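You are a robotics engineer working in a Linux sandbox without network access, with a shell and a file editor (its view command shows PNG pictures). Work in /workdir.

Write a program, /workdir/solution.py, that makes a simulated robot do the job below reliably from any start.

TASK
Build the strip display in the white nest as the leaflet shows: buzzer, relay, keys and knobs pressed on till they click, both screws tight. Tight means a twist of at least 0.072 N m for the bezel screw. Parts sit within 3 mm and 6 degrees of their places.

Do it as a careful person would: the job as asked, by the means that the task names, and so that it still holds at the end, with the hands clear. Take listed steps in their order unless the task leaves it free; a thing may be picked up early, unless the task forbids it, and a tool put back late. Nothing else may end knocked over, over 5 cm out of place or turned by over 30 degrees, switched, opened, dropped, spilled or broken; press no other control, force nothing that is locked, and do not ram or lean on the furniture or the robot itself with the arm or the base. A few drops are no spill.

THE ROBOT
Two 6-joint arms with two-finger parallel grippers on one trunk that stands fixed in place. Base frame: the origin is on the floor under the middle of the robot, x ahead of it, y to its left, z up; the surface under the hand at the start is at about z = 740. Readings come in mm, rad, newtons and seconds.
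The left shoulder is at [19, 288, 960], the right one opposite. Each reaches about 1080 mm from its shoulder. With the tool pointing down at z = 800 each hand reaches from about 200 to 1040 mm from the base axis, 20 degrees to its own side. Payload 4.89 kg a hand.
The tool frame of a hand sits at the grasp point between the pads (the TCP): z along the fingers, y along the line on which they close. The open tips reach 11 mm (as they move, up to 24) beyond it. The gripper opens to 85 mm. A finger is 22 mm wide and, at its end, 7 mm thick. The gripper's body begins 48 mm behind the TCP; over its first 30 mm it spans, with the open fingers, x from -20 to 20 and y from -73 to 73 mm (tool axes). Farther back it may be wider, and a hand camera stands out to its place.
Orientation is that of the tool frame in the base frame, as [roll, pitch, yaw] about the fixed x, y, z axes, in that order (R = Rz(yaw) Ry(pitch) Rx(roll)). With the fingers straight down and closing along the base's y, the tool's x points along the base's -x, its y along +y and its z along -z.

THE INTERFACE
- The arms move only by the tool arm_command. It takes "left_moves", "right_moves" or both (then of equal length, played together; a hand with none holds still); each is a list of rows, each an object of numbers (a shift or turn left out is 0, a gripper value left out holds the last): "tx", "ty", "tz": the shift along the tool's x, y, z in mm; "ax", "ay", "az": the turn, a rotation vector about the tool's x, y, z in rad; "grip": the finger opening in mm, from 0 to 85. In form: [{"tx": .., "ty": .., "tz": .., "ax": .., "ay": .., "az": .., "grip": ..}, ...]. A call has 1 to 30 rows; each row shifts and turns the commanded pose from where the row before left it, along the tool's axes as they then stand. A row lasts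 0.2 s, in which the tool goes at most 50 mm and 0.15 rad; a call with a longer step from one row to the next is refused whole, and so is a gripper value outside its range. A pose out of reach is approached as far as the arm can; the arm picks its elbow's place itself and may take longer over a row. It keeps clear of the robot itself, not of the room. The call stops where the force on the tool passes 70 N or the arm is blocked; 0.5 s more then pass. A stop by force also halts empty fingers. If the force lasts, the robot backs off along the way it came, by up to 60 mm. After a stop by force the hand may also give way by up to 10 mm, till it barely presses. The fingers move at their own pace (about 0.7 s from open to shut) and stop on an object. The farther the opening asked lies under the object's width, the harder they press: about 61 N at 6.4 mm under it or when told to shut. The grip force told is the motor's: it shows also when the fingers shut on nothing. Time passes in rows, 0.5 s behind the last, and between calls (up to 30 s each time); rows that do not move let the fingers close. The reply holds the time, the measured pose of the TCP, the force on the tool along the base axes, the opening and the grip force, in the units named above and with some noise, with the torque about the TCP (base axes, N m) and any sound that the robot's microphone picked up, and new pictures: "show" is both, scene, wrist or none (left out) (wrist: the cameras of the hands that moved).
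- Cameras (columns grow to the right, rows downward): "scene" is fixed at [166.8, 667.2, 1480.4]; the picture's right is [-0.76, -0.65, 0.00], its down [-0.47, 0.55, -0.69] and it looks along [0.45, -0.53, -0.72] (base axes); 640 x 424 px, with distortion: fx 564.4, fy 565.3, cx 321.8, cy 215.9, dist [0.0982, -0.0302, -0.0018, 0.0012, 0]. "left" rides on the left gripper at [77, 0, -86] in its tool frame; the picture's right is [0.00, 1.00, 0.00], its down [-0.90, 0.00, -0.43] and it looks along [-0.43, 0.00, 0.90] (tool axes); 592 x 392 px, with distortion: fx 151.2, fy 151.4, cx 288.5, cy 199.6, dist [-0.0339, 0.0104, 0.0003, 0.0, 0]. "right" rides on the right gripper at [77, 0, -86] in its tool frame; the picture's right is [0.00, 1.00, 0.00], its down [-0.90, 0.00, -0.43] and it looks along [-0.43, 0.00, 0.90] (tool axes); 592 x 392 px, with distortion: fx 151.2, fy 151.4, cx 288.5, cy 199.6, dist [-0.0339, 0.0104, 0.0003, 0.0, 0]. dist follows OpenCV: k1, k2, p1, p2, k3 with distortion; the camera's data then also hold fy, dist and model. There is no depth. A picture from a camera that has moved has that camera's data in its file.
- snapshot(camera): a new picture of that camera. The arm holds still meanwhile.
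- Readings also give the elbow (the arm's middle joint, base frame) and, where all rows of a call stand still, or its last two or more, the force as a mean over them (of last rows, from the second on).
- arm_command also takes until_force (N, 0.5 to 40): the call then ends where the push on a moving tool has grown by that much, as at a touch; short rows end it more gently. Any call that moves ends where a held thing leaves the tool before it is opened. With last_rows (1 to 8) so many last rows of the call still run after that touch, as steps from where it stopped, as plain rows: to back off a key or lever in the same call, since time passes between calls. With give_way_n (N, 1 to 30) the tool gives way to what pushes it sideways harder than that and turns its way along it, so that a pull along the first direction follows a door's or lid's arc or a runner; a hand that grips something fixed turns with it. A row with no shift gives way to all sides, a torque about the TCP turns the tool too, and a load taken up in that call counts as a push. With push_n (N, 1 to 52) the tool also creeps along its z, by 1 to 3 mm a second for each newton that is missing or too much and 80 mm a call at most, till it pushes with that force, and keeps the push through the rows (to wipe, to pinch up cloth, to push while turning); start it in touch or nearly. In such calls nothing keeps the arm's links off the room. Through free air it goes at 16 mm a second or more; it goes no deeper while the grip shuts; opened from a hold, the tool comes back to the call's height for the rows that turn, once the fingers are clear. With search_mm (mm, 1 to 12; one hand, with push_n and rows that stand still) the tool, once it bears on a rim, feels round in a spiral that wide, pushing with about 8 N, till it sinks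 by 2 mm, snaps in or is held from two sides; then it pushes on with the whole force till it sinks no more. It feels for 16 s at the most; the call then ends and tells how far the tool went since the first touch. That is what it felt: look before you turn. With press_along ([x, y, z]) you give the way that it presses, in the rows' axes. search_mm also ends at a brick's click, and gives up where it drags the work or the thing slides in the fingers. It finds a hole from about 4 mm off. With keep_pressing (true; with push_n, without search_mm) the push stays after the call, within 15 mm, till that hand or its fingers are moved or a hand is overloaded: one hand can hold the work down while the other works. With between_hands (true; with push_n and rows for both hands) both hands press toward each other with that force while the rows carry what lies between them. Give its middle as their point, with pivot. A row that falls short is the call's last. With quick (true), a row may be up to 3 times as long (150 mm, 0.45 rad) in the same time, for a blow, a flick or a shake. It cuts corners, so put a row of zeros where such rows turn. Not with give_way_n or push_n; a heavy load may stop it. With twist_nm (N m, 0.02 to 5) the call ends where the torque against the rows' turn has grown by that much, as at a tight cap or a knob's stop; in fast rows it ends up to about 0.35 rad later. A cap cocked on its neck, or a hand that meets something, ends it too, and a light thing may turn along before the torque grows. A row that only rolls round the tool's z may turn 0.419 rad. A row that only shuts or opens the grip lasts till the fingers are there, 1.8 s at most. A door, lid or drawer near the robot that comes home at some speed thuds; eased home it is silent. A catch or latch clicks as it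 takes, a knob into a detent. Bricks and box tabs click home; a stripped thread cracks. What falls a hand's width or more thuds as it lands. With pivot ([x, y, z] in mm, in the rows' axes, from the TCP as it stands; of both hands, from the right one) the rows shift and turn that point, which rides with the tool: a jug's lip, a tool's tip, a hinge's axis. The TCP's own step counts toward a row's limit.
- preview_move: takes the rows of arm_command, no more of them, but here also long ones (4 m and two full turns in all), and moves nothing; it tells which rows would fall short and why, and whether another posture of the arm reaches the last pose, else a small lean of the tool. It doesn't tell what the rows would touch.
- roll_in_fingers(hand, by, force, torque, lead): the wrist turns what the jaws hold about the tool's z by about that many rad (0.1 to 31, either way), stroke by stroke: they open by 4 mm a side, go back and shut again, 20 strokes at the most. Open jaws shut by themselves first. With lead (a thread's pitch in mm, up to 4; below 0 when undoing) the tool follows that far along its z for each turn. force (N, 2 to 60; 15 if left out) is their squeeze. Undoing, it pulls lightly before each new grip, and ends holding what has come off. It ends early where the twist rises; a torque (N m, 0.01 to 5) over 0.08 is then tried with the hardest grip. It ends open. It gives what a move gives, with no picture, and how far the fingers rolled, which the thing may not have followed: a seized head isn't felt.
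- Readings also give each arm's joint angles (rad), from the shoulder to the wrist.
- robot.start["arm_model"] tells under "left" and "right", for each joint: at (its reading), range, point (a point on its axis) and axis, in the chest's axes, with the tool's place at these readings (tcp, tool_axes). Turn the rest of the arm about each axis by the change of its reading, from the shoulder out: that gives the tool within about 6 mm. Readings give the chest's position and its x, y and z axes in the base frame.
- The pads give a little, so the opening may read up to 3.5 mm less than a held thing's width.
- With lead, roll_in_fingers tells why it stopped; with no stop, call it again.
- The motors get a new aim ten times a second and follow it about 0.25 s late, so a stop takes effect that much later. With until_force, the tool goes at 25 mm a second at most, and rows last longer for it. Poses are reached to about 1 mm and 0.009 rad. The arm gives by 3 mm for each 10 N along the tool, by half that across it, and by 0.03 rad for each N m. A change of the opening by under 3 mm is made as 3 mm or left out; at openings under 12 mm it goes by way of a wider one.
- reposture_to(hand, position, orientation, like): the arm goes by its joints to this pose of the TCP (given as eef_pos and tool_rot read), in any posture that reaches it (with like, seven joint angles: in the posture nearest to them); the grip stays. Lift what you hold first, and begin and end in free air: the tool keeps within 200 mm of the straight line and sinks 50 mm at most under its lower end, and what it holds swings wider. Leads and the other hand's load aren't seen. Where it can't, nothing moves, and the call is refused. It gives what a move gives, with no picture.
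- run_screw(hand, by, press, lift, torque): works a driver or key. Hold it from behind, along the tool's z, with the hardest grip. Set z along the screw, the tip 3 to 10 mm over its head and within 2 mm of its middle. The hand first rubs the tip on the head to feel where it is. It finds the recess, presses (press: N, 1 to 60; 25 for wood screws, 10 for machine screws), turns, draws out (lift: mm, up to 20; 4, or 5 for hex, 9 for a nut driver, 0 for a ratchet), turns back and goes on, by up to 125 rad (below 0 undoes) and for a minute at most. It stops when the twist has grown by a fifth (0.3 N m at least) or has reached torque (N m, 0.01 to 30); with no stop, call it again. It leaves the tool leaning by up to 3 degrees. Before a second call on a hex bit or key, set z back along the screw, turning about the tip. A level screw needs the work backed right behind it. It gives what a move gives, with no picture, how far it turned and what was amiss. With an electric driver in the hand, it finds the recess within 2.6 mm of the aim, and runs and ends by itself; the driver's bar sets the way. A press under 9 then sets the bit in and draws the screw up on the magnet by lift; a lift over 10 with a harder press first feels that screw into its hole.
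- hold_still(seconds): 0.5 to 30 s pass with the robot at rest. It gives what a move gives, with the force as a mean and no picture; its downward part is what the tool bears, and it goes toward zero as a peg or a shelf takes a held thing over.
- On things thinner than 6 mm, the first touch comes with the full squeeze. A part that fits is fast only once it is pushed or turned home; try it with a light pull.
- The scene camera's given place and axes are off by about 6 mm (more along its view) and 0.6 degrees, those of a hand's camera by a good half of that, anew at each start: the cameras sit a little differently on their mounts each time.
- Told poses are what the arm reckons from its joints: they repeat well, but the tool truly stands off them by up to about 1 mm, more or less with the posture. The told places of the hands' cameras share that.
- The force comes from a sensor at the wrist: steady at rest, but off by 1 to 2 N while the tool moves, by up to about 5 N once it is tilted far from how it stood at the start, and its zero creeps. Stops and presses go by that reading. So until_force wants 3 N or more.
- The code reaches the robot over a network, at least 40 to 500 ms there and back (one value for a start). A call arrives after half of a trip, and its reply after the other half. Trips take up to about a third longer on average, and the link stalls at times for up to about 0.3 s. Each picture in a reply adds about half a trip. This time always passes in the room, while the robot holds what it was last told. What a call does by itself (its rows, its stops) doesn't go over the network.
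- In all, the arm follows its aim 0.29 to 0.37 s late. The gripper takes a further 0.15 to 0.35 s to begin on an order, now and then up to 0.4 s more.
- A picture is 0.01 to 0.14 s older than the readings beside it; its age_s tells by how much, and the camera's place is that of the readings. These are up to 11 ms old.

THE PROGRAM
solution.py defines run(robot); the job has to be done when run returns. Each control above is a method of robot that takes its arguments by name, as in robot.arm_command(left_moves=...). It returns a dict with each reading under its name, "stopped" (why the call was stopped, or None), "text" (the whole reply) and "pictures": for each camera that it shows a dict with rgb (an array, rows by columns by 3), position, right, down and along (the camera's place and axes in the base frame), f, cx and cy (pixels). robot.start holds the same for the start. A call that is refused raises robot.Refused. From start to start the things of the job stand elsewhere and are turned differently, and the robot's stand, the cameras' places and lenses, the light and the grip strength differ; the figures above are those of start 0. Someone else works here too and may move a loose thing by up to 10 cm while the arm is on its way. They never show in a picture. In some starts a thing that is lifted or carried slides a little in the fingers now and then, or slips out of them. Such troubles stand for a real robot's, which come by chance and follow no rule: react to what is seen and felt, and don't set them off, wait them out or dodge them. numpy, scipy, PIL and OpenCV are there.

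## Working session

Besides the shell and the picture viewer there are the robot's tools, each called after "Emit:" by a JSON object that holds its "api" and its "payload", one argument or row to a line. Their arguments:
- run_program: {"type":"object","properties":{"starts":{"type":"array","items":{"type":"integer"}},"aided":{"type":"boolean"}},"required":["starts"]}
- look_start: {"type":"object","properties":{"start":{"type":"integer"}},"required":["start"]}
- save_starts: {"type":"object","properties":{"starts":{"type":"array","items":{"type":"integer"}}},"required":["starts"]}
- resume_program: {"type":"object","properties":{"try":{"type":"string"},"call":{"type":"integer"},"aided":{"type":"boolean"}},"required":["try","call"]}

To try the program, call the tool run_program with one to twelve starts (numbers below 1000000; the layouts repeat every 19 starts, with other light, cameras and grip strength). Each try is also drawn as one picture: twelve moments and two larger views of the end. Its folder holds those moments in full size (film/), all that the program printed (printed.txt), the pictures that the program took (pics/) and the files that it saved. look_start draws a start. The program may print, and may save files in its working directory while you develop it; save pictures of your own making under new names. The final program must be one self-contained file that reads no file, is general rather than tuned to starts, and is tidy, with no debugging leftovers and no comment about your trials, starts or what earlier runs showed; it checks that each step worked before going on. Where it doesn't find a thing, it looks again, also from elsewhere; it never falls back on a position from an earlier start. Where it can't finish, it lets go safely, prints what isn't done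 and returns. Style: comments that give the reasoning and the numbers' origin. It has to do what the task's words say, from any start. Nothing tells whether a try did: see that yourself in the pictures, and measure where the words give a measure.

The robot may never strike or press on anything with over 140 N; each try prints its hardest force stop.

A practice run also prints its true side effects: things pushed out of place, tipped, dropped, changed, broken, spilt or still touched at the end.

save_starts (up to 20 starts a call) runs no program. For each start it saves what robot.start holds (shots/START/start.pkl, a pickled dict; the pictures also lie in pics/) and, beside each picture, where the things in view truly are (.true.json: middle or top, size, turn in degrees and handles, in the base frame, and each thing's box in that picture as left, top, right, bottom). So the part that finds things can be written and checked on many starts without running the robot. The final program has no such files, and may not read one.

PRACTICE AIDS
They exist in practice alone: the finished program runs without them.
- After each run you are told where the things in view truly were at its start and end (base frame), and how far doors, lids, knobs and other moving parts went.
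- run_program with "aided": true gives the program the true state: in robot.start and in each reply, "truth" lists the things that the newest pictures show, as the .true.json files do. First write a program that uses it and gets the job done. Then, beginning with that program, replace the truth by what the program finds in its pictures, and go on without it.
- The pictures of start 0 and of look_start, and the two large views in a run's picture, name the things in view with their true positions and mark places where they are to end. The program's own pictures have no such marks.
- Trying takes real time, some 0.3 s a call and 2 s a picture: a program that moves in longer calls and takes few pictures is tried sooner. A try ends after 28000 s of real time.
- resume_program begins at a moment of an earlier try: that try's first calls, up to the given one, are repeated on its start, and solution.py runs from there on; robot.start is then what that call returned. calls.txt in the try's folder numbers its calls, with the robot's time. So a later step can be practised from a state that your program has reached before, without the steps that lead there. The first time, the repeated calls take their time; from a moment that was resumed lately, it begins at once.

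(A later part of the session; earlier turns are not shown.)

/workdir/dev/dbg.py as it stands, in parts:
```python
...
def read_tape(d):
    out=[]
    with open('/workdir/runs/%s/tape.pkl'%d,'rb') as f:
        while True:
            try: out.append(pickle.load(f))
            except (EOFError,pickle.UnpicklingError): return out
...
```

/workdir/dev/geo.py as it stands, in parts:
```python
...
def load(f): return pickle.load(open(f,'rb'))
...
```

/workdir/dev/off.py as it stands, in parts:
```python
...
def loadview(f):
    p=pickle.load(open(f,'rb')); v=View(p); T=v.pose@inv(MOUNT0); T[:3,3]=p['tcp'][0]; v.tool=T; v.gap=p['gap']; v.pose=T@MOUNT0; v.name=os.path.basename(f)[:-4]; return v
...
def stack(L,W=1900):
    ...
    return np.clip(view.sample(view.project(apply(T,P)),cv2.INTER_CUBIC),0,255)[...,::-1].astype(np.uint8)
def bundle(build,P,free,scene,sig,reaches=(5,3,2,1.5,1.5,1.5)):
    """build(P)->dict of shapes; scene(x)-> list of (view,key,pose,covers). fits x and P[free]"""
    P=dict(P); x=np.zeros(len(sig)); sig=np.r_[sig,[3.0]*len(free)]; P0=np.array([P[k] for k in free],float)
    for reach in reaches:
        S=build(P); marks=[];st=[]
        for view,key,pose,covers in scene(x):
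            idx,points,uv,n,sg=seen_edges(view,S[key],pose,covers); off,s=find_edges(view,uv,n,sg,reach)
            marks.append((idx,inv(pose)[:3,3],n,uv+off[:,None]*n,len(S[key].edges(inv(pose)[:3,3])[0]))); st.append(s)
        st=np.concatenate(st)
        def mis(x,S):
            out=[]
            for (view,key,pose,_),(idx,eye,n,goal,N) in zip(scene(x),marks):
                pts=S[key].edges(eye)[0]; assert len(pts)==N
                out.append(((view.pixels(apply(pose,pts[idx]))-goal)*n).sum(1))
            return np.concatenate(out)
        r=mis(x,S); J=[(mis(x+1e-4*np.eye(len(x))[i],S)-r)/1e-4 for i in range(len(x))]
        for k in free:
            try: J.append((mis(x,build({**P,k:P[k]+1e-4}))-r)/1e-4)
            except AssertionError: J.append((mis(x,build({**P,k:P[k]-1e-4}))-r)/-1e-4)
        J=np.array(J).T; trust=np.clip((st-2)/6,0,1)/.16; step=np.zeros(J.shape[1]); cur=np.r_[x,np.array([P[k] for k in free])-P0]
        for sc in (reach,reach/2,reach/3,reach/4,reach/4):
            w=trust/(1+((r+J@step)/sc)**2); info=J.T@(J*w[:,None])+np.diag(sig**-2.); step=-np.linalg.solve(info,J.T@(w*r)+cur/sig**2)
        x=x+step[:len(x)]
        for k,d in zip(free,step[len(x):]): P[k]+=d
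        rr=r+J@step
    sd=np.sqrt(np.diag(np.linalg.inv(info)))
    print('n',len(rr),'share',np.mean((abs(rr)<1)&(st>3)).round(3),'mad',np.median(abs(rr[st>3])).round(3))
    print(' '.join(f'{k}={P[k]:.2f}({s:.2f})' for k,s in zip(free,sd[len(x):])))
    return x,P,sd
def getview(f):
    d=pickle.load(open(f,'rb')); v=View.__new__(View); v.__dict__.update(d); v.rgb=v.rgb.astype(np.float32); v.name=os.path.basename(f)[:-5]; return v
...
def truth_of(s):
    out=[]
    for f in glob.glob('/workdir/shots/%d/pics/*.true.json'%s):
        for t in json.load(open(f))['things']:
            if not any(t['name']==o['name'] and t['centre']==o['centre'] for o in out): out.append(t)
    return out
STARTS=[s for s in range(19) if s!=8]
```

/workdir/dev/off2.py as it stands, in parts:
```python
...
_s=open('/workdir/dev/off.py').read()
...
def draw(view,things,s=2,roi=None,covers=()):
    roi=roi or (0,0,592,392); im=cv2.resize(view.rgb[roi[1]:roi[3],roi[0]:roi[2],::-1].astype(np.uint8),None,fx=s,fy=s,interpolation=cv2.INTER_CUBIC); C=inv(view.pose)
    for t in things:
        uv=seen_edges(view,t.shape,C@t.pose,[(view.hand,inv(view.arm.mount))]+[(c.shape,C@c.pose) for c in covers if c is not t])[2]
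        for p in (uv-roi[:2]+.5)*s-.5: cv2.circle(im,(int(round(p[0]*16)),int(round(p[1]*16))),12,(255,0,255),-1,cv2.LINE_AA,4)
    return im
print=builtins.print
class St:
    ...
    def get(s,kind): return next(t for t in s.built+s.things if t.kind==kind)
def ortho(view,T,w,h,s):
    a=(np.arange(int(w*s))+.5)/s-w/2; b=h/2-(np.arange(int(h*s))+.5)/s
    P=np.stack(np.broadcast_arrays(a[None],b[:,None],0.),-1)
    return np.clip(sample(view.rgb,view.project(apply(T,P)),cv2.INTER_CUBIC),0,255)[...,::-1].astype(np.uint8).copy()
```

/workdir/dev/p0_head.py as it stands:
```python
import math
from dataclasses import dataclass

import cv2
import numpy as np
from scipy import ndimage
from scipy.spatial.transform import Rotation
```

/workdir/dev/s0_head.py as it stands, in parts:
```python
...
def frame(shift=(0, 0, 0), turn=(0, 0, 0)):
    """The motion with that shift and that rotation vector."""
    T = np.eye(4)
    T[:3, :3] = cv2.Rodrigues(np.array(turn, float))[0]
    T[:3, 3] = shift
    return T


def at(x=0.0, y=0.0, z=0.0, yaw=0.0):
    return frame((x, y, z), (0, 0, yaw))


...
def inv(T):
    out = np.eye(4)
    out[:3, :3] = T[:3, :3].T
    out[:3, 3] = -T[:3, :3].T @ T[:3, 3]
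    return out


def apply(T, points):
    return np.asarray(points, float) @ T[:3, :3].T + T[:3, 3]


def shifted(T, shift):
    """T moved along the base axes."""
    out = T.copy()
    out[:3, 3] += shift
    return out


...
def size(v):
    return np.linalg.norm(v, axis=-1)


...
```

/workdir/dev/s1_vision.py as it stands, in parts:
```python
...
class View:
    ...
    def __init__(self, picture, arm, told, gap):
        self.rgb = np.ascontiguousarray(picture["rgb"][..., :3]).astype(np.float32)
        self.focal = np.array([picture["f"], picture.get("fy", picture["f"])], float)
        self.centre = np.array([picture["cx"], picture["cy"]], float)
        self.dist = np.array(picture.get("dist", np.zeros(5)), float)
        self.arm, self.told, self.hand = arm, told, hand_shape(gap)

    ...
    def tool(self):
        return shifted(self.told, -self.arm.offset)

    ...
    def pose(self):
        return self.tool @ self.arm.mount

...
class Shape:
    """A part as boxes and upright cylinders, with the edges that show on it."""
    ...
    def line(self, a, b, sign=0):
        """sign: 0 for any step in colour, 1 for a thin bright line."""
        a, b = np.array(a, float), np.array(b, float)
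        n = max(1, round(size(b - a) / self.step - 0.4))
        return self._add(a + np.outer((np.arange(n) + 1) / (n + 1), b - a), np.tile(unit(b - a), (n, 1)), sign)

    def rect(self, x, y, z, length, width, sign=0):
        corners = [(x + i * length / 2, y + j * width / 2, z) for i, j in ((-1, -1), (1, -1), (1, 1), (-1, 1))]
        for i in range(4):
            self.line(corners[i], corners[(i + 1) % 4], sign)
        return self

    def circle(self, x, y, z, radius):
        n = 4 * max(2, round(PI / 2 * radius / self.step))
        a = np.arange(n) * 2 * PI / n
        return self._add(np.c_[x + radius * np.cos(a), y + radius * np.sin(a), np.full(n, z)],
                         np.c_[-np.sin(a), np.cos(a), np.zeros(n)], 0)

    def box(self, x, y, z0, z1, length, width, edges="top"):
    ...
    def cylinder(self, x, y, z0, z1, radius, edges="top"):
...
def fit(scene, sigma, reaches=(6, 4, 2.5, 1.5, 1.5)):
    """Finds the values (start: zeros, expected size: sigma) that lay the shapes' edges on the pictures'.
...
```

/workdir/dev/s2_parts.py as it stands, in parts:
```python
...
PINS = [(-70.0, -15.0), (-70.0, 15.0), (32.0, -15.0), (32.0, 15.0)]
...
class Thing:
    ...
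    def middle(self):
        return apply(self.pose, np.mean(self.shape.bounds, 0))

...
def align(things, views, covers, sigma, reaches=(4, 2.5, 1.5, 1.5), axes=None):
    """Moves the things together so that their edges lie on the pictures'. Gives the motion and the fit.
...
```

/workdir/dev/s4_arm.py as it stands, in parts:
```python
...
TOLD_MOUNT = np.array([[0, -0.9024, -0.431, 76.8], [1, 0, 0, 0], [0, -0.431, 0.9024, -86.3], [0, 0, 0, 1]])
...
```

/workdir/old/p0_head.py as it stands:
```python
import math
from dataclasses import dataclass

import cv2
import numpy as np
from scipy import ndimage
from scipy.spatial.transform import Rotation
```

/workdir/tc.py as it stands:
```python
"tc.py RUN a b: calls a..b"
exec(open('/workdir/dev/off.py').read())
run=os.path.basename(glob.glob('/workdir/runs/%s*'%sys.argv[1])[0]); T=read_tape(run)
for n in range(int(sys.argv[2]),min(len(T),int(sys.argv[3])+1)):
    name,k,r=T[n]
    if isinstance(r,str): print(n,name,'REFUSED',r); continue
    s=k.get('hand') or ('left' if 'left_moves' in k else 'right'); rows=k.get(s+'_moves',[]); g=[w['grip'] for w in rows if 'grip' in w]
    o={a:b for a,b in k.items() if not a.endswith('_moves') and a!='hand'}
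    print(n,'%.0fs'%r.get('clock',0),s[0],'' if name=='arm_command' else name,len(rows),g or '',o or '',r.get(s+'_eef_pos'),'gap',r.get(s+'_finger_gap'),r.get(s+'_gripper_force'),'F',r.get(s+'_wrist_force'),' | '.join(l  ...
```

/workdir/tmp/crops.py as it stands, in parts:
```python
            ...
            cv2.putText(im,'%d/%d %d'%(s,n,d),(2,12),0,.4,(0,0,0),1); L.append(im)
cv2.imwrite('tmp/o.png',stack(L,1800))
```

```bash
cd /workdir && python3 - <<'E'
exec(open('/workdir/dev/off2.py').read())
from collections import Counter
print(Counter((t['name'],tuple(t['size'])) for s in STARTS for t in truth_of(s)))
for run in ('026_start1','026_start3'):
    S=St(run,32); v=S.views[31]; print(v.told[:3,3],v.arm.offset,v.arm.mount[:3,3],v.eye,S.get('housing').pose[:3,3])
    print(read_tape(run)[31][2]['pictures']['left'].get('age_s'))
    h=S.get('housing')
    m,f=align([h],[v],S.things,(2,2,5,.02,.02,.02),axes=h.pose); print(f.values[:3],1000*f.values[3:],f.share,f.spread)
E
```

```text
Counter({('orange spacer', (12.0, 12.0, 11.0)): 72, ('bezel screw', (9.0, 9.0, 20.0)): 36, ('rear housing', (254.0, 51.0, 30.0)): 18, ('circuit board', (208.0, 43.0, 34.0)): 18, ('screen module', (114.0, 43.0, 8.0)): 18, ('front bezel', (249.0, 58.0, 24.0)): 18, ('round buzzer', (14.0, 14.0, 10.0)): 18, ('yellow relay', (17.0, 13.0, 10.0)): 18, ('red key cap', (11.0, 11.0, 24.0)): 18, ('blue key cap', (11.0, 11.0, 24.0)): 18, ('white key cap', (11.0, 11.0, 24.0)): 18, ('silver knob', (23.0, 23.0, 15.0)): 18})
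[842.8 361.2 813.8] [-0.54 -0.47 -0.2 ] [ 74.89  -1.92 -86.09] [779.75 322.82 900.45] [787.65 330.01 742.42]
0.021
[-1.14 -0.07 -5.48] [-3.96  7.89 -0.23] 0.9961977186311787 [0.35 0.04 0.17 0.01 0.   0.  ]
[803.6 258.4 807.3] [ 0.47 -0.55  0.4 ] [ 81.19  -1.41 -92.97] [733.6  217.2  899.96] [742.7  225.11 742.26]
0.094
[ 0.15 -0.06 -3.06] [ 2.6   9.33 -1.23] 0.9922480620155039 [0.36 0.04 0.17 0.01 0.   0.  ]
```

```bash
cd /workdir && sed -i 's|self.centre = np.array(\[picture\["cx"\], picture\["cy"\]\], float)|self.centre = np.array([picture["cx"], picture["cy"]]) - 0.5     # told from the picture'"'"'s corner, not the first pixel|' dev/s1_vision.py && cat > tmp/recal.py <<'E'
def recal(S):
    "calibrate again with the present code"
    nest=S.get('nest')
    for side in ('right','left'):
        V=[v for n,v in S.views.items() if 13<=n<=29 and v.arm.side==side]; arm=V[0].arm
        if getattr(arm,'done',0): return
        def scene(x):
            m=TOLD_MOUNT@frame(x[:3],x[3:6])
            return [(v,nest.shape,inv(v.tool@m)@shifted(nest.pose,(*x[6:8],0))@at(yaw=x[8]),[(v.hand,inv(m))]) for v in V]
        x=fit(scene,[4,4,4,.01,.01,.01,3,3,.02],(10,7,4,2.5,1.5,1.5)).values; arm.mount=TOLD_MOUNT@frame(x[:3],x[3:6]); arm.done=1
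E
cat > tmp/v.py <<'E'
exec(open('/workdir/dev/off2.py').read()); exec(open('/workdir/tmp/recal.py').read())
L=[]
for run,ns in (('026_start1',(31,32,37)),('026_start3',(31,32,37))):
  recal(St(run,30))
  for n in ns:
    S=St(run,max(n,33)); h=S.get('housing'); v=S.views[n]; P=h.pose.copy()
    if n<37: P[2,3]=740
    im=ortho(v,P@at(z=8.7),270,56,4.5)
    for x in range(-130,131,10): cv2.putText(im,str(x),(int((x+135)*4.5)-8,12),0,.4,(0,255,255),1); cv2.line(im,(int((x+135)*4.5),14),(int((x+135)*4.5),60),(0,255,255),1)
    L.append(im); print(apply(inv(P),v.eye))
cv2.imwrite('tmp/o.png',stack(L))
E
python3 tmp/v.py
```

```text
[  9.87   4.72 160.22]
[ 75.18   2.78 133.64]
[ 74.66   1.9  111.46]
[ 10.98   6.98 159.78]
[ 81.58   1.63 140.18]
[ 82.08   1.34 118.1 ]
```

View /workdir/tmp/o.png

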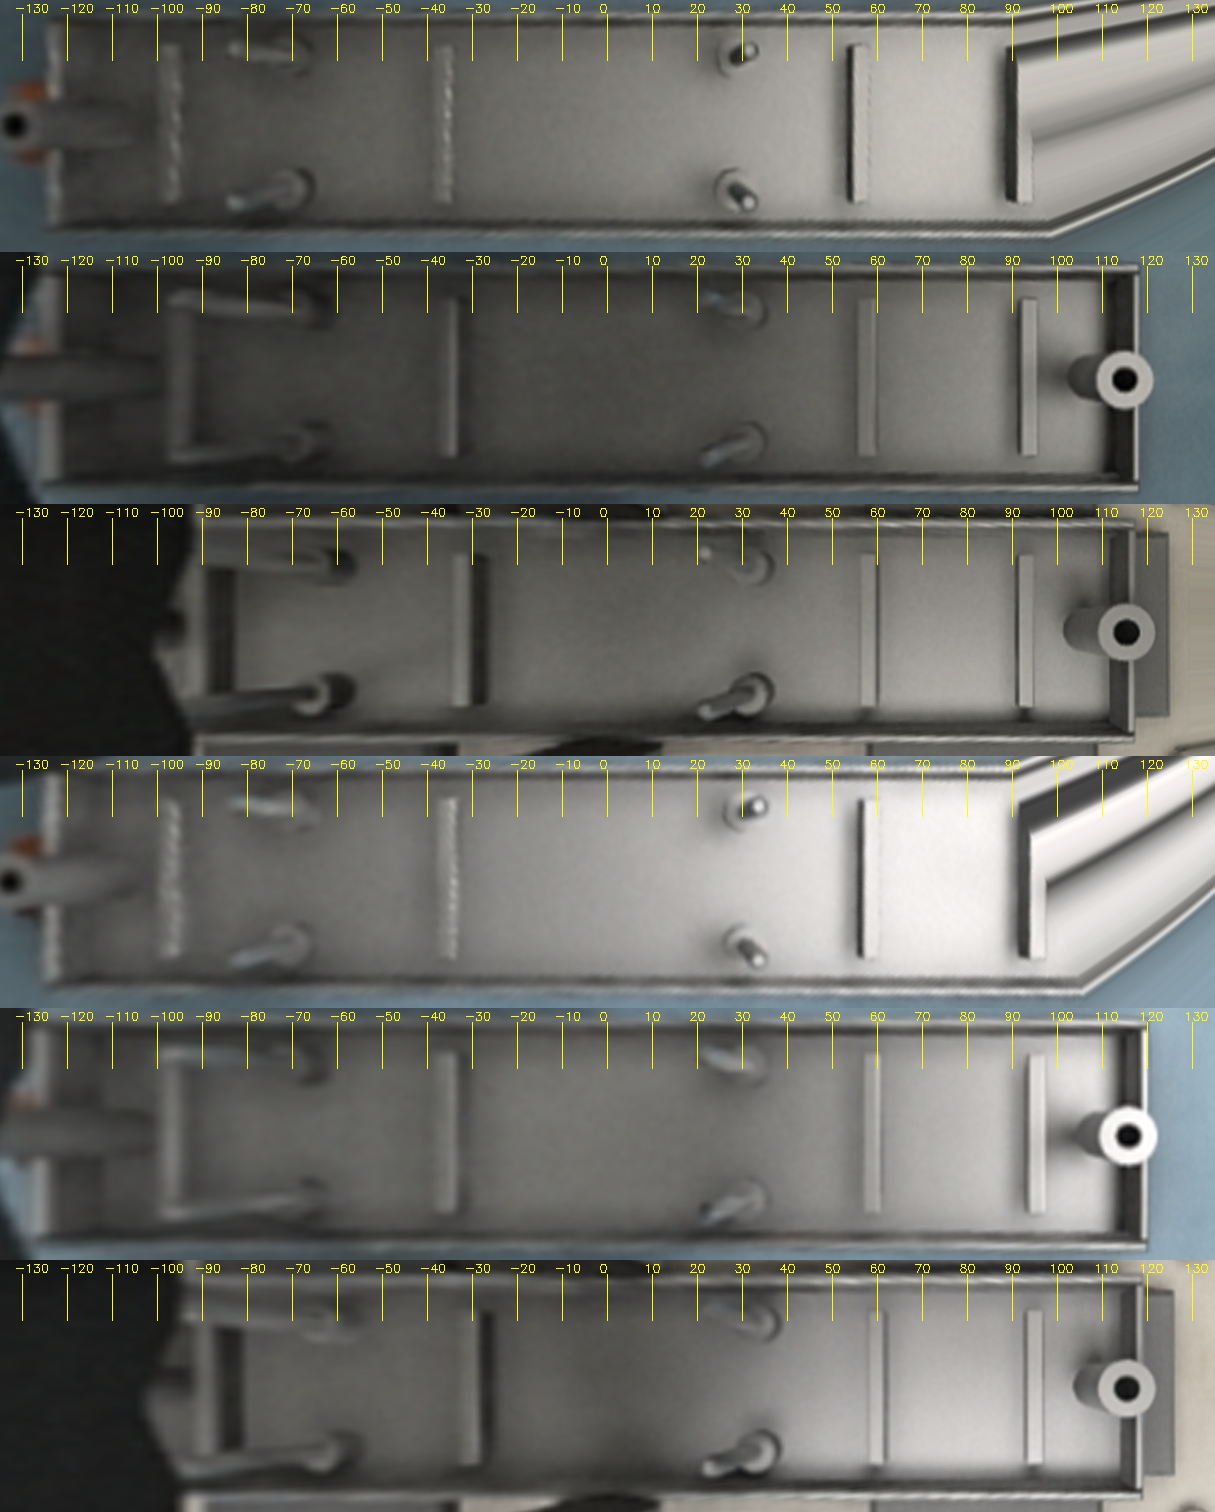

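```bash
cd /workdir && python3 tc.py 026_start13 56 61 60 | cut -c1-170;  python3 tc.py 026_start13 69 76 60 | cut -c1-170; python3 - <<'E'
exec(open('/workdir/dev/off2.py').read())
T=read_tape('026_start13')
for n in (57,59,69,71): print(T[n][2]['left_tool_rot'],T[n][2]['left_joint angles'])
L=[]
for n in (56,57,69):
    S=St('026_start13',n); L.append(draw(S.view,[t for t in S.small if t.kind=='buzzer'],1))
cv2.imwrite('tmp/o.png',stack(L))
E
```

```text
56 166s l  15  {'show': 'wrist'} [307.5, 226.4, 789.0] gap 85.1 0.1 F [0.0, -0.2, 0.0] 
57 170s l  11 [24.0] {'show': 'wrist'} [254.1, 228.3, 788.5] gap 24.3 0.0 F [0.5, -1.2, -0.4] 
58 171s l  1   [253.9, 228.2, 786.4] gap 24.3 0.0 F [-0.1, -1.3, -0.6] 
59 174s l  8  {'until_force': 6} [254.0, 228.3, 768.5] gap 24.3 0.0 F [-0.1, -1.0, -0.3] 
60 180s l  1 [7.0]  [256.1, 227.8, 771.7] gap 7.2 1.1 F [1.5, -1.5, 9.7] 
61 181s l  1 [24.0]  [256.4, 227.8, 771.9] gap 23.6 0.1 F [-0.2, -0.8, -0.2] 
69 204s l  11 [24.0] {'show': 'wrist'} [251.9, 227.9, 788.6] gap 23.6 0.0 F [-0.1, -1.6, -0.3] 
70 205s l  1   [252.1, 229.0, 786.5] gap 23.6 0.1 F [0.2, -1.4, -0.5] 
71 207s l  8  {'until_force': 6} [251.8, 229.0, 768.4] gap 23.6 0.0 F [0.1, -1.1, -0.3] 
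72 209s l  1 [7.0]  [251.8, 229.0, 768.5] gap 14.1 37.4 F [-0.1, -1.1, -0.3] 
73 210s l  2   [252.0, 228.9, 784.5] gap 14.1 37.7 F [-0.3, -1.2, -1.1] 
74 213s l  11   [330.5, 60.3, 777.8] gap 14.1 37.2 F [0.0, -1.4, -0.6] 
75 216s l  12  {'until_force': 6.0} [330.7, 60.0, 768.7] gap 14.1 37.7 F [0.3, -1.4, -0.1] stopped in row 12 (left hand): the force on the tool changed
76 218s l  1 [24.0]  [330.6, 60.0, 768.7] gap 24.3 0.1 F [-0.1, -1.1, -0.7] 
[-3.141, -0.398, 3.142] [0.19, 0.052, 0.0, 2.541, 2.203, 1.497, 0.176]
[3.142, -0.398, -3.141] [0.19, 0.126, 0.0, 2.559, 2.295, 1.497, 0.176]
[3.14, -0.398, 3.14] [0.194, 0.049, 0.0, 2.545, 2.203, 1.497, 0.178]
[3.14, -0.398, 3.14] [0.19, 0.122, 0.0, 2.564, 2.295, 1.499, 0.175]
```

View /workdir/tmp/o.png

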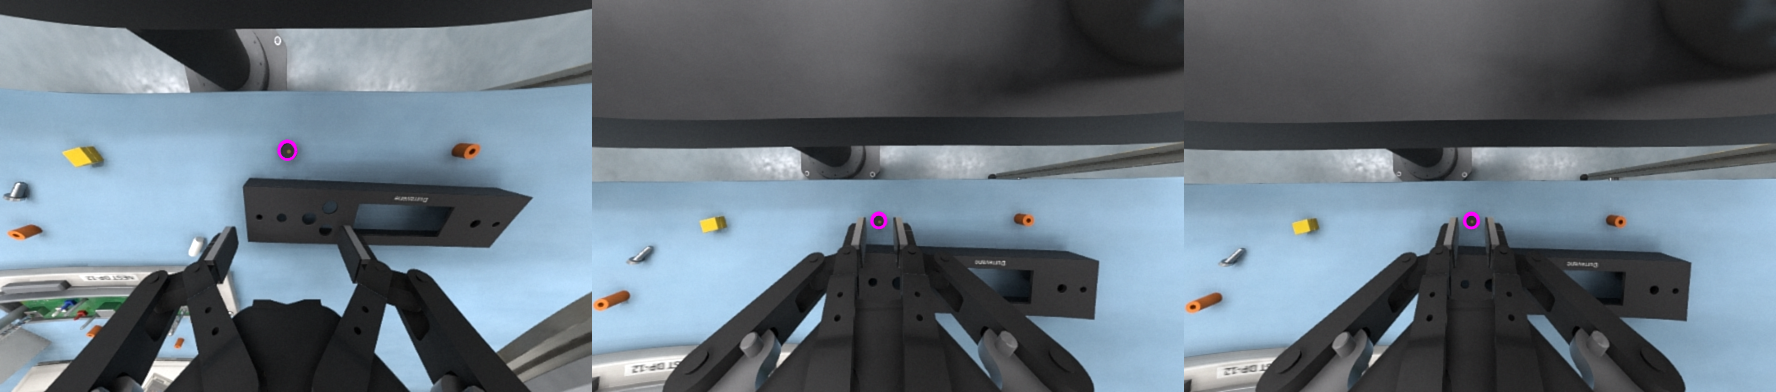

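```bash
cd /workdir && cat >> dev/off2.py <<'E'
exec(_s[_s.index('def bundle'):_s.index('def getview')])
exec(open('/workdir/tmp/recal.py').read())
E
cat > tmp/g1.py <<'E'
exec(open('/workdir/dev/off2.py').read())
def build(P):
    s = Shape(2.0).rect(0, 0, P['wz'], 239.6+P['wl'], 48.2+P['ww'], sign=1) if 0 else Shape(2.0)
    for j in (-1,1):
        s.line((-118,j*P['wy'],P['wz']),(118,j*P['wy'],P['wz']),1).line((j*P['wx'],-23,P['wz']),(j*P['wx'],23,P['wz']),1)
    s.box(0, 0, 0, 2, 241, 50, "")
    for i in (-1, 1):
        s.box(0, i * 24.1, 0, P['wz']-.1, 241.6, 2, "").box(i * 119.8, 0, 0, P['wz']-.1, 2, 50.2, "")
        s.cylinder(i * P['bx'], 0, 2, P['bz'], P['br']).circle(i * P['bx'], 0, P['bz'], P['bh'])
    for k in '1234':
        s.box(P['r'+k],0,2,P['rz'],P['rt'],P['rw'],'')
        for j in (-1,1): s.line((P['r'+k]+j*P['rt']/2,-16,P['rz']),(P['r'+k]+j*P['rt']/2,16,P['rz'])).line((P['r'+k]-1,j*P['rw']/2,P['rz']),(P['r'+k]+1,j*P['rw']/2,P['rz']))
    for x, y in PINS: s.cylinder(x, y, 2, 28, 2, "")
    return {'h':s}
P=dict(wz=13.6,wy=24.1,wx=119.8,bx=112,bz=30.8,br=5.35,bh=2.1,r1=-95,r2=-35,r3=59,r4=95,rz=8.7,rt=3,rw=35)
items=[];G=[]
for run,a,b in (('026_start3',42,46),('026_start6',42,46),('026_start13',42,46)):
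    S=St(run,48); recal(S); h=S.get('housing'); k=len(G); G.append(S.get('nest').pose@at(z=12))
    for n,v in S.views.items():
        if a<=n<=50 and size(v.eye-h.middle)<330 and St(run,n).load is None: items.append((k,v)); print(run,n,apply(inv(h.pose),v.eye))
    k=len(G); p=St(run,33).get('housing').pose.copy(); p[2,3]=740; G.append(p)
    items+=[(k,S.views[n]) for n in (31,32)]
def scene(x): return [(v,'h',inv(v.pose)@G[k]@frame(x[6*k:6*k+3],x[6*k+3:6*k+6]),[(v.hand,inv(v.arm.mount))]) for k,v in items]
sig=np.concatenate([[1,1,.01,.001,.001,.01],[2,2,1,.001,.001,.01]]*3)
x,P,sd=bundle(build,P,list(P),scene,sig,(3,2,1.5,1.5,1.5))
print(x.reshape(-1,6)*[1,1,1,1e3,1e3,1e3])
E
python3 tmp/g1.py
```

```text
026_start3 43 [ 10.02  -0.91 150.58]
026_start3 44 [-282.73   -3.94  144.22]
026_start3 45 [-214.46  -20.91  126.94]
026_start6 42 [-270.46   17.51  143.88]
026_start6 43 [-210.01  -12.15  121.81]
026_start13 43 [ 11.74  -0.15 150.37]
026_start13 45 [-273.35   -2.06  124.87]
n 3139 share 0.933 mad 0.186
wz=15.94(0.14) wy=23.70(0.02) wx=118.47(0.08) bx=111.13(0.10) bz=31.86(0.16) br=5.27(0.03) bh=2.25(0.04) r1=-95.67(0.08) r2=-33.99(0.07) r3=58.21(0.06) r4=94.31(0.07) rz=8.88(0.10) rt=0.30(0.04) rw=35.45(0.13)
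[[ 0.28  0.03 -0.   -0.01 -0.9  -3.48]
 [ 0.98  0.58 -0.18 -0.02  1.92 -3.49]
 [ 0.    0.    0.    0.    0.    0.  ]
 [ 0.82  0.16 -1.69 -0.77 -0.03 -0.72]
 [-0.2  -0.09  0.   -0.13 -0.65 -0.6 ]
 [ 0.78  0.48 -0.56 -1.05  0.33 -2.91]]
```

```bash
cd /workdir && cat tmp/parts2.py | cut -c1-260 | head -60; ls runs/004_start0 runs/005_start0 | tr '\n' ' '
```

```text
exec(open('/workdir/dev/off.py').read())
M0,N0=pickle.load(open('tmp/m0.pkl','rb')); M0[2,3]-=2
VS={k:[loadview(f) for f in sorted(glob.glob(f'runs/004_start0/{k}?.pkl'))] for k in ('nest','housing','board','bezel')}
P=dict(L=299,W=95,H=12,ox=-128.5,ol=12,ow=22,
 gx0=57,gx1=118,gy0=26.3,gy1=38,gh=18,ex0=123,ex1=135,ey=24,sy0=12,
 hL=244,hW=50,hH=10,bx=112,bz=29,br=5.5,bh=2.5,tx=-127.5,tl=10,tw=18,tz=8,px0=-68.3,px1=32.3,py=15,sz=6,sr=4.5,
 pL=208,pW=42.5,pH=1.6,qx0=-69.6,qx1=32.3,qy=15,qr=3,cx=4,cl=22,cw=16,cz=10,ux=-52.5,ur=2.7,uz=7,rx=-27,rl=9,rw=5.5,rz=7,kx=50.5,ky=12,kw=8,kz=5,wx=67,nx=92,nw=12,nz=7,shr=3,shz=34,
 zL=249,zW=57.5,zH=24,wx0=-19,wl=88,ww=34,zkx=50,zky=12,zkr=6.5,zwx=67,znx=92,znr=4.3,zsx=112.3,zsr=3)
def build(p):
    n=Shape(); n.box(0,0,0,p['H'],p['L'],p['W']); n.rect(p['ox'],0,p['H'],p['ol'],p['ow'])
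    for i in(-1,1):
        for j in(-1,1):
            n.box(i*(p['gx0']+p['gx1'])/2,j*(p['gy0']+p['gy1'])/2,p['H'],p['gh']-2,p['gx1']-p['gx0'],p['gy1']-p['gy0'],'foot')
            n.box(i*(p['gx0']+p['gx1'])/2,j*(p['gy0']+p['gy1']+2)/2,p['H'],p['gh'],p['gx1']-p['gx0']-2,p['gy1']-p['gy0']-2,'')
        n.box(-(p['ex0']+p['ex1'])/2,i*(p['ey']+p['sy0'])/2,p['H'],p['gh']-2,p['ex1']-p['ex0'],p['ey']-p['sy0'],'foot')
    n.box((p['ex0']+p['ex1'])/2,0,p['H'],p['gh']-2,p['ex1']-p['ex0'],p['ey']*2,'foot')
    h=Shape(); h.rect(0,0,p['hH'],p['hL']-2,p['hW']-2,1)
    for i in(-1,1):
        h.box(0,i*(p['hW']/2-1),0,p['hH']-.1,p['hL'],2,''); h.box(i*(p['hL']/2-1),0,0,p['hH']-.1,2,p['hW'],'')
        h.cylinder(i*p['bx'],0,2,p['bz'],p['br']); h.circle(i*p['bx'],0,p['bz'],p['bh'])
        for x in(p['px0'],p['px1']): h.cylinder(x,i*p['py'],2,p['sz'],p['sr'])
    h.box(p['tx'],0,0,p['tz'],p['tl'],p['tw'])
    b=Shape(); b.box(0,0,0,p['pH'],p['pL'],p['pW']); b.box(p['cx'],0,p['pH'],p['cz'],p['cl'],p['cw'])
    b.cylinder(p['ux'],0,p['pH'],p['uz'],p['ur']); b.box(p['rx'],0,p['pH'],p['rz'],p['rl'],p['rw'])
    b.box(p['wx'],0,p['pH'],p['kz'],p['kw'],p['kw'])
    for i in(-1,1):
        b.box(p['kx'],i*p['ky'],p['pH'],p['kz'],p['kw'],p['kw']); b.box(i*p['nx'],0,p['pH'],p['nz'],p['nw'],p['nw']); b.cylinder(i*p['nx'],0,p['nz'],p['shz'],p['shr'],'top side')
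        for x in(p['qx0'],p['qx1']): b.circle(x,i*p['qy'],p['pH']/2,p['qr'])
    z=Shape(); z.box(0,0,0,p['zH'],p['zL'],p['zW']); z.rect(p['wx0'],0,p['zH'],p['wl'],p['ww']); z.circle(p['zwx'],0,p['zH'],p['zkr'])
    for i in(-1,1):
        z.circle(p['zkx'],i*p['zky'],p['zH'],p['zkr']); z.circle(i*p['znx'],0,p['zH'],p['znr']); z.circle(i*p['zsx'],0,p['zH'],p['zsr'])
    return dict(nest=n,housing=h,board=b,bezel=z)
T0=dict(nest=N0,housing=at(690,324,740,math.radians(-103))@at(6,0,0,-.005),board=at(594,350,740,math.radians(91))@at(.5),bezel=at(505,305,740,math.radians(-90))@at(-.5))
def scene(x):
    M=M0@frame(x[:3],x[3:6]); out=[]
    for i,k in enumerate(VS):
        y=x[6+3*i:9+3*i]; T=T0[k]@at(y[0],y[1],0,y[2])
        out+=[(v,k,inv(v.tool@M)@T,[(cover(v.gap),inv(M))]) for v in VS[k]]
    return out
sig=[4,4,4,.01,.01,.01]+[10,10,.05]*4
x,P,sd=bundle(build,P,[k for k in P if k not in('zH',)],scene,sig,(4,3,2,1.5,1.5,1.2))
M=M0@frame(x[:3],x[3:6]); print(M); TT={k:T0[k]@at(x[6+3*i],x[7+3*i],0,x[8+3*i]) for i,k in enumerate(VS)}
for k,T in TT.items(): print(k,T[:3,3],math.degrees(heading(T[:3,0])))
pickle.dump((M,TT,P),open('tmp/m1.pkl','wb'))
S=build(P); sc=scene(x)
cv2.imwrite('tmp/a.png',stack([overlay(v,[(S[k],T,c)],4) for v,k,T,c in (sc[8],sc[10],sc[15],sc[17])]))
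runs/004_start0: bezel0.pkl bezel1.pkl bezel2.pkl bezel3.pkl bezel4.pkl bezel5.pkl bezel6.pkl board0.pkl board1.pkl board2.pkl board3.pkl board4.pkl board5.pkl board6.pkl calls.txt film film.png housing0.pkl housing1.pkl housing2.pkl housing3.pkl housing4.pkl housing5.pkl housing6.pkl nest0.pkl nest1.pkl nest2.pkl nest3.pkl nest4.pkl nest5.pkl nest6.pkl nest7.pkl pics printed.txt solution.py  runs/005_start0: blue0.pkl blue1.pkl blue3.pkl blue4.pkl buzzer0.pkl buzzer1.pkl buzzer3.pkl buzzer4.pkl calls.txt driver0.pkl driver1.pkl driver2.pkl driver3.pkl film film.png holder0.pkl holder1.pkl holder3.pkl knob0.pkl knob1.pkl knob3.pkl knob4.pkl pics printed.txt red0.pkl red1.pkl red3.pkl relay0.pkl screen0.pkl screen1.pkl screen3.pkl screwA0.pkl screwA1.pkl screwA3.pkl screwA4.pkl solution.py spacer0.pkl spacer1.pkl spacer3.pkl spacer4.pkl white0.pkl white1.pkl white3.pkl 
```

```bash
cd /workdir && cat > tmp/g2.py <<'E'
exec(open('/workdir/dev/off.py').read())
M,TT,P=pickle.load(open('tmp/m1.pkl','rb'))
V=[loadview(f) for f in sorted(glob.glob('runs/004_start0/housing?.pkl'))]; L=[]
for v in V: v.pose=v.tool@M; print(apply(inv(TT['housing']),v.pose[:3,3]))
for v in V[:7]:
    im=ortho(v,TT['housing']@at(z=8.7),260,46,5.5).copy()
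    for x in range(-120,121,10): cv2.putText(im,str(x),(int((x+130)*5.5)-8,12),0,.4,(0,255,255),1); cv2.line(im,(int((x+130)*5.5),14),(int((x+130)*5.5),50),(0,255,255),1)
    L.append(im)
cv2.imwrite('tmp/o.png',stack(L[:6]))
E
python3 tmp/g2.py
```

```text
[-87.42 -25.83 146.61]
[ -7.51 -26.25 145.88]
[ 71.61 -26.42 146.26]
[ 48.2    3.66 146.13]
[-81.24   1.13 146.54]
[-60.27  -2.89 146.95]
[ 69.82  -1.9  146.43]
```

View /workdir/tmp/o.png

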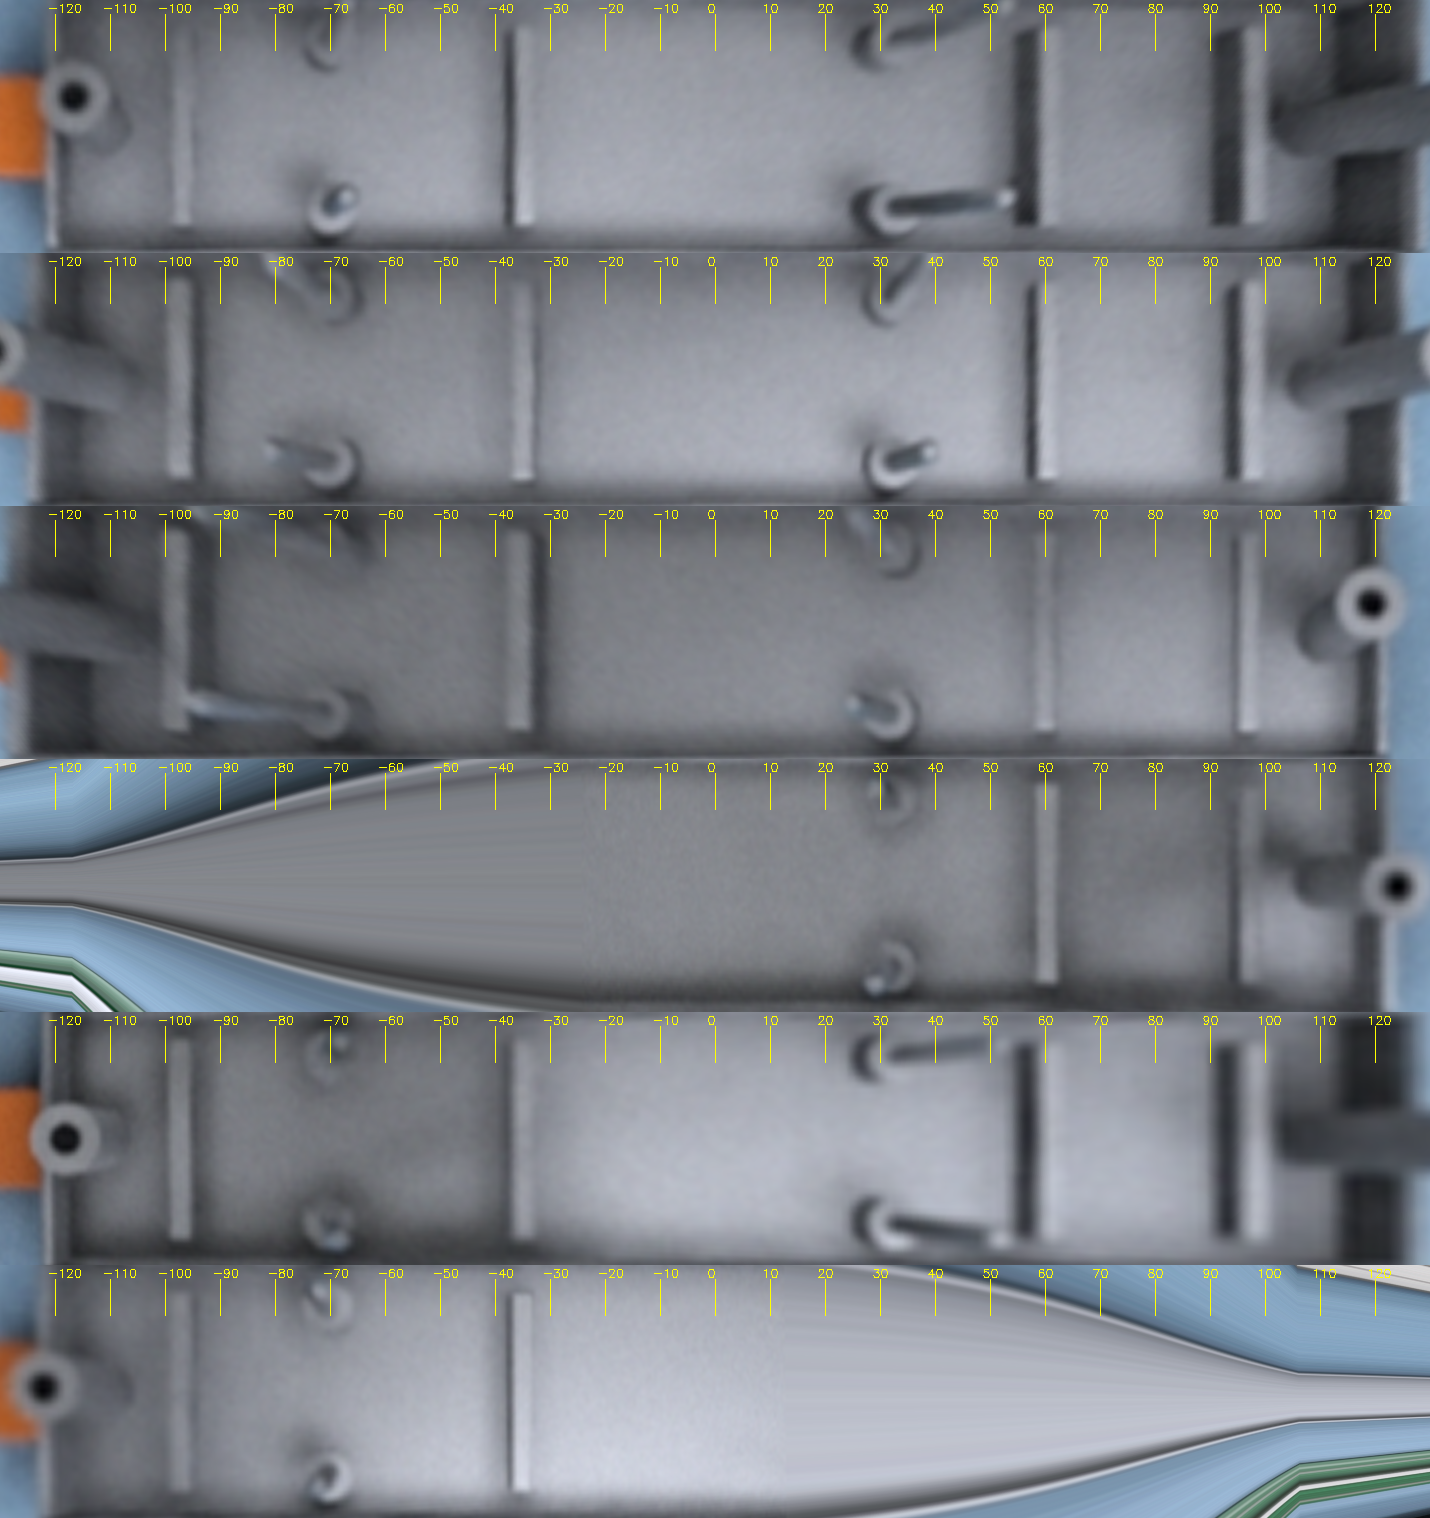

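```bash
cd /workdir && python3 - <<'E'
p='dev/s2_parts.py'; s=open(p).read()
s=s.replace('''    for x, y in PINS:
        s.cylinder(x, y, 2, 28, 2, "")
''','''    for x, y in PINS:
        s.cylinder(x, y, 2, 28, 2, "")
    for x in (-97, -35, 60, 97):        # the ribs under the board
        s.line((x, -17, 9), (x, 17, 9), sign=1)
''')
open(p,'w').write(s)
E
cat > tmp/g3.py <<'E'
exec(open('/workdir/dev/off2.py').read())
for run in sys.argv[1:]:
    S=St(run,30); recal(S); s=int(run.split('start')[1])
    for kind in ('nest','housing','board','bezel'):
        t=S.get(kind); t.pose[2,3]=740; print(run,kind,t.middle[:2].round()); out=[]
        for n,v in S.views.items():
            if n>34 or size(t.middle-v.eye)>260: continue
            m,f=align([t],[v],S.things,(3,3,5,.002,.002,.02),(5,3,2,1.5),axes=t.pose)
            if f.count>100 and f.share>.8: out.append('%d%s d%.0f z%+.1f'%(n,v.arm.side[0],size(t.middle-v.eye),f.values[2]))
        print('    ','; '.join(out))
E
python3 tmp/g3.py 026_start1 026_start3 026_start6 026_start13
```

```text
026_start1 nest [535. 100.]
     14r d163 z-3.5; 15r d168 z-3.5; 16r d147 z-3.3; 17r d210 z-3.9; 18r d146 z-3.5; 24l d161 z-3.5; 25l d143 z-3.5; 26l d206 z-3.7; 27l d144 z-3.2
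026_start1 housing [791. 329.]
     31l d145 z-3.4; 32l d142 z-2.2
026_start1 board [543. 416.]
     
026_start1 bezel [388. 276.]
     
026_start3 nest [584. -99.]
     14r d160 z-1.0; 15r d164 z-1.0; 16r d142 z-1.4; 17r d206 z-1.2; 18r d143 z-1.0; 24l d167 z-1.0; 25l d149 z-1.2; 26l d214 z-1.1; 27l d150 z-1.1
026_start3 housing [751. 229.]
     31l d146 z-2.0; 32l d154 z-1.0
026_start3 board [574. 199.]
     14r d260 z-0.8
026_start3 bezel [422.  47.]
     18r d245 z-1.1; 27l d248 z-1.9
026_start6 nest [ 485. -100.]
     14r d162 z-1.3; 15r d163 z-1.3; 16r d143 z-1.2; 17r d206 z-1.3; 18r d144 z-1.2; 24l d163 z-1.3; 25l d145 z-1.6; 26l d209 z-1.3; 27l d146 z-1.1
026_start6 housing [592. 162.]
     31l d141 z-1.5; 32l d142 z-1.5
026_start6 board [491. 187.]
     14r d251 z-2.0; 31l d168 z-3.1; 32l d187 z-1.1
026_start6 bezel [342. 199.]
     
026_start13 nest [435.  -0.]
     14r d159 z-0.5; 15r d162 z-0.5; 16r d143 z-0.6; 17r d206 z-0.4; 18r d144 z-0.1; 24l d164 z-0.4; 25l d147 z-0.4; 26l d211 z-0.4; 27l d147 z-0.7
026_start13 housing [545. 274.]
     31l d139 z-0.7; 32l d145 z+0.4
026_start13 board [432. 354.]
     31l d187 z+0.7
026_start13 bezel [308. 311.]
     
```

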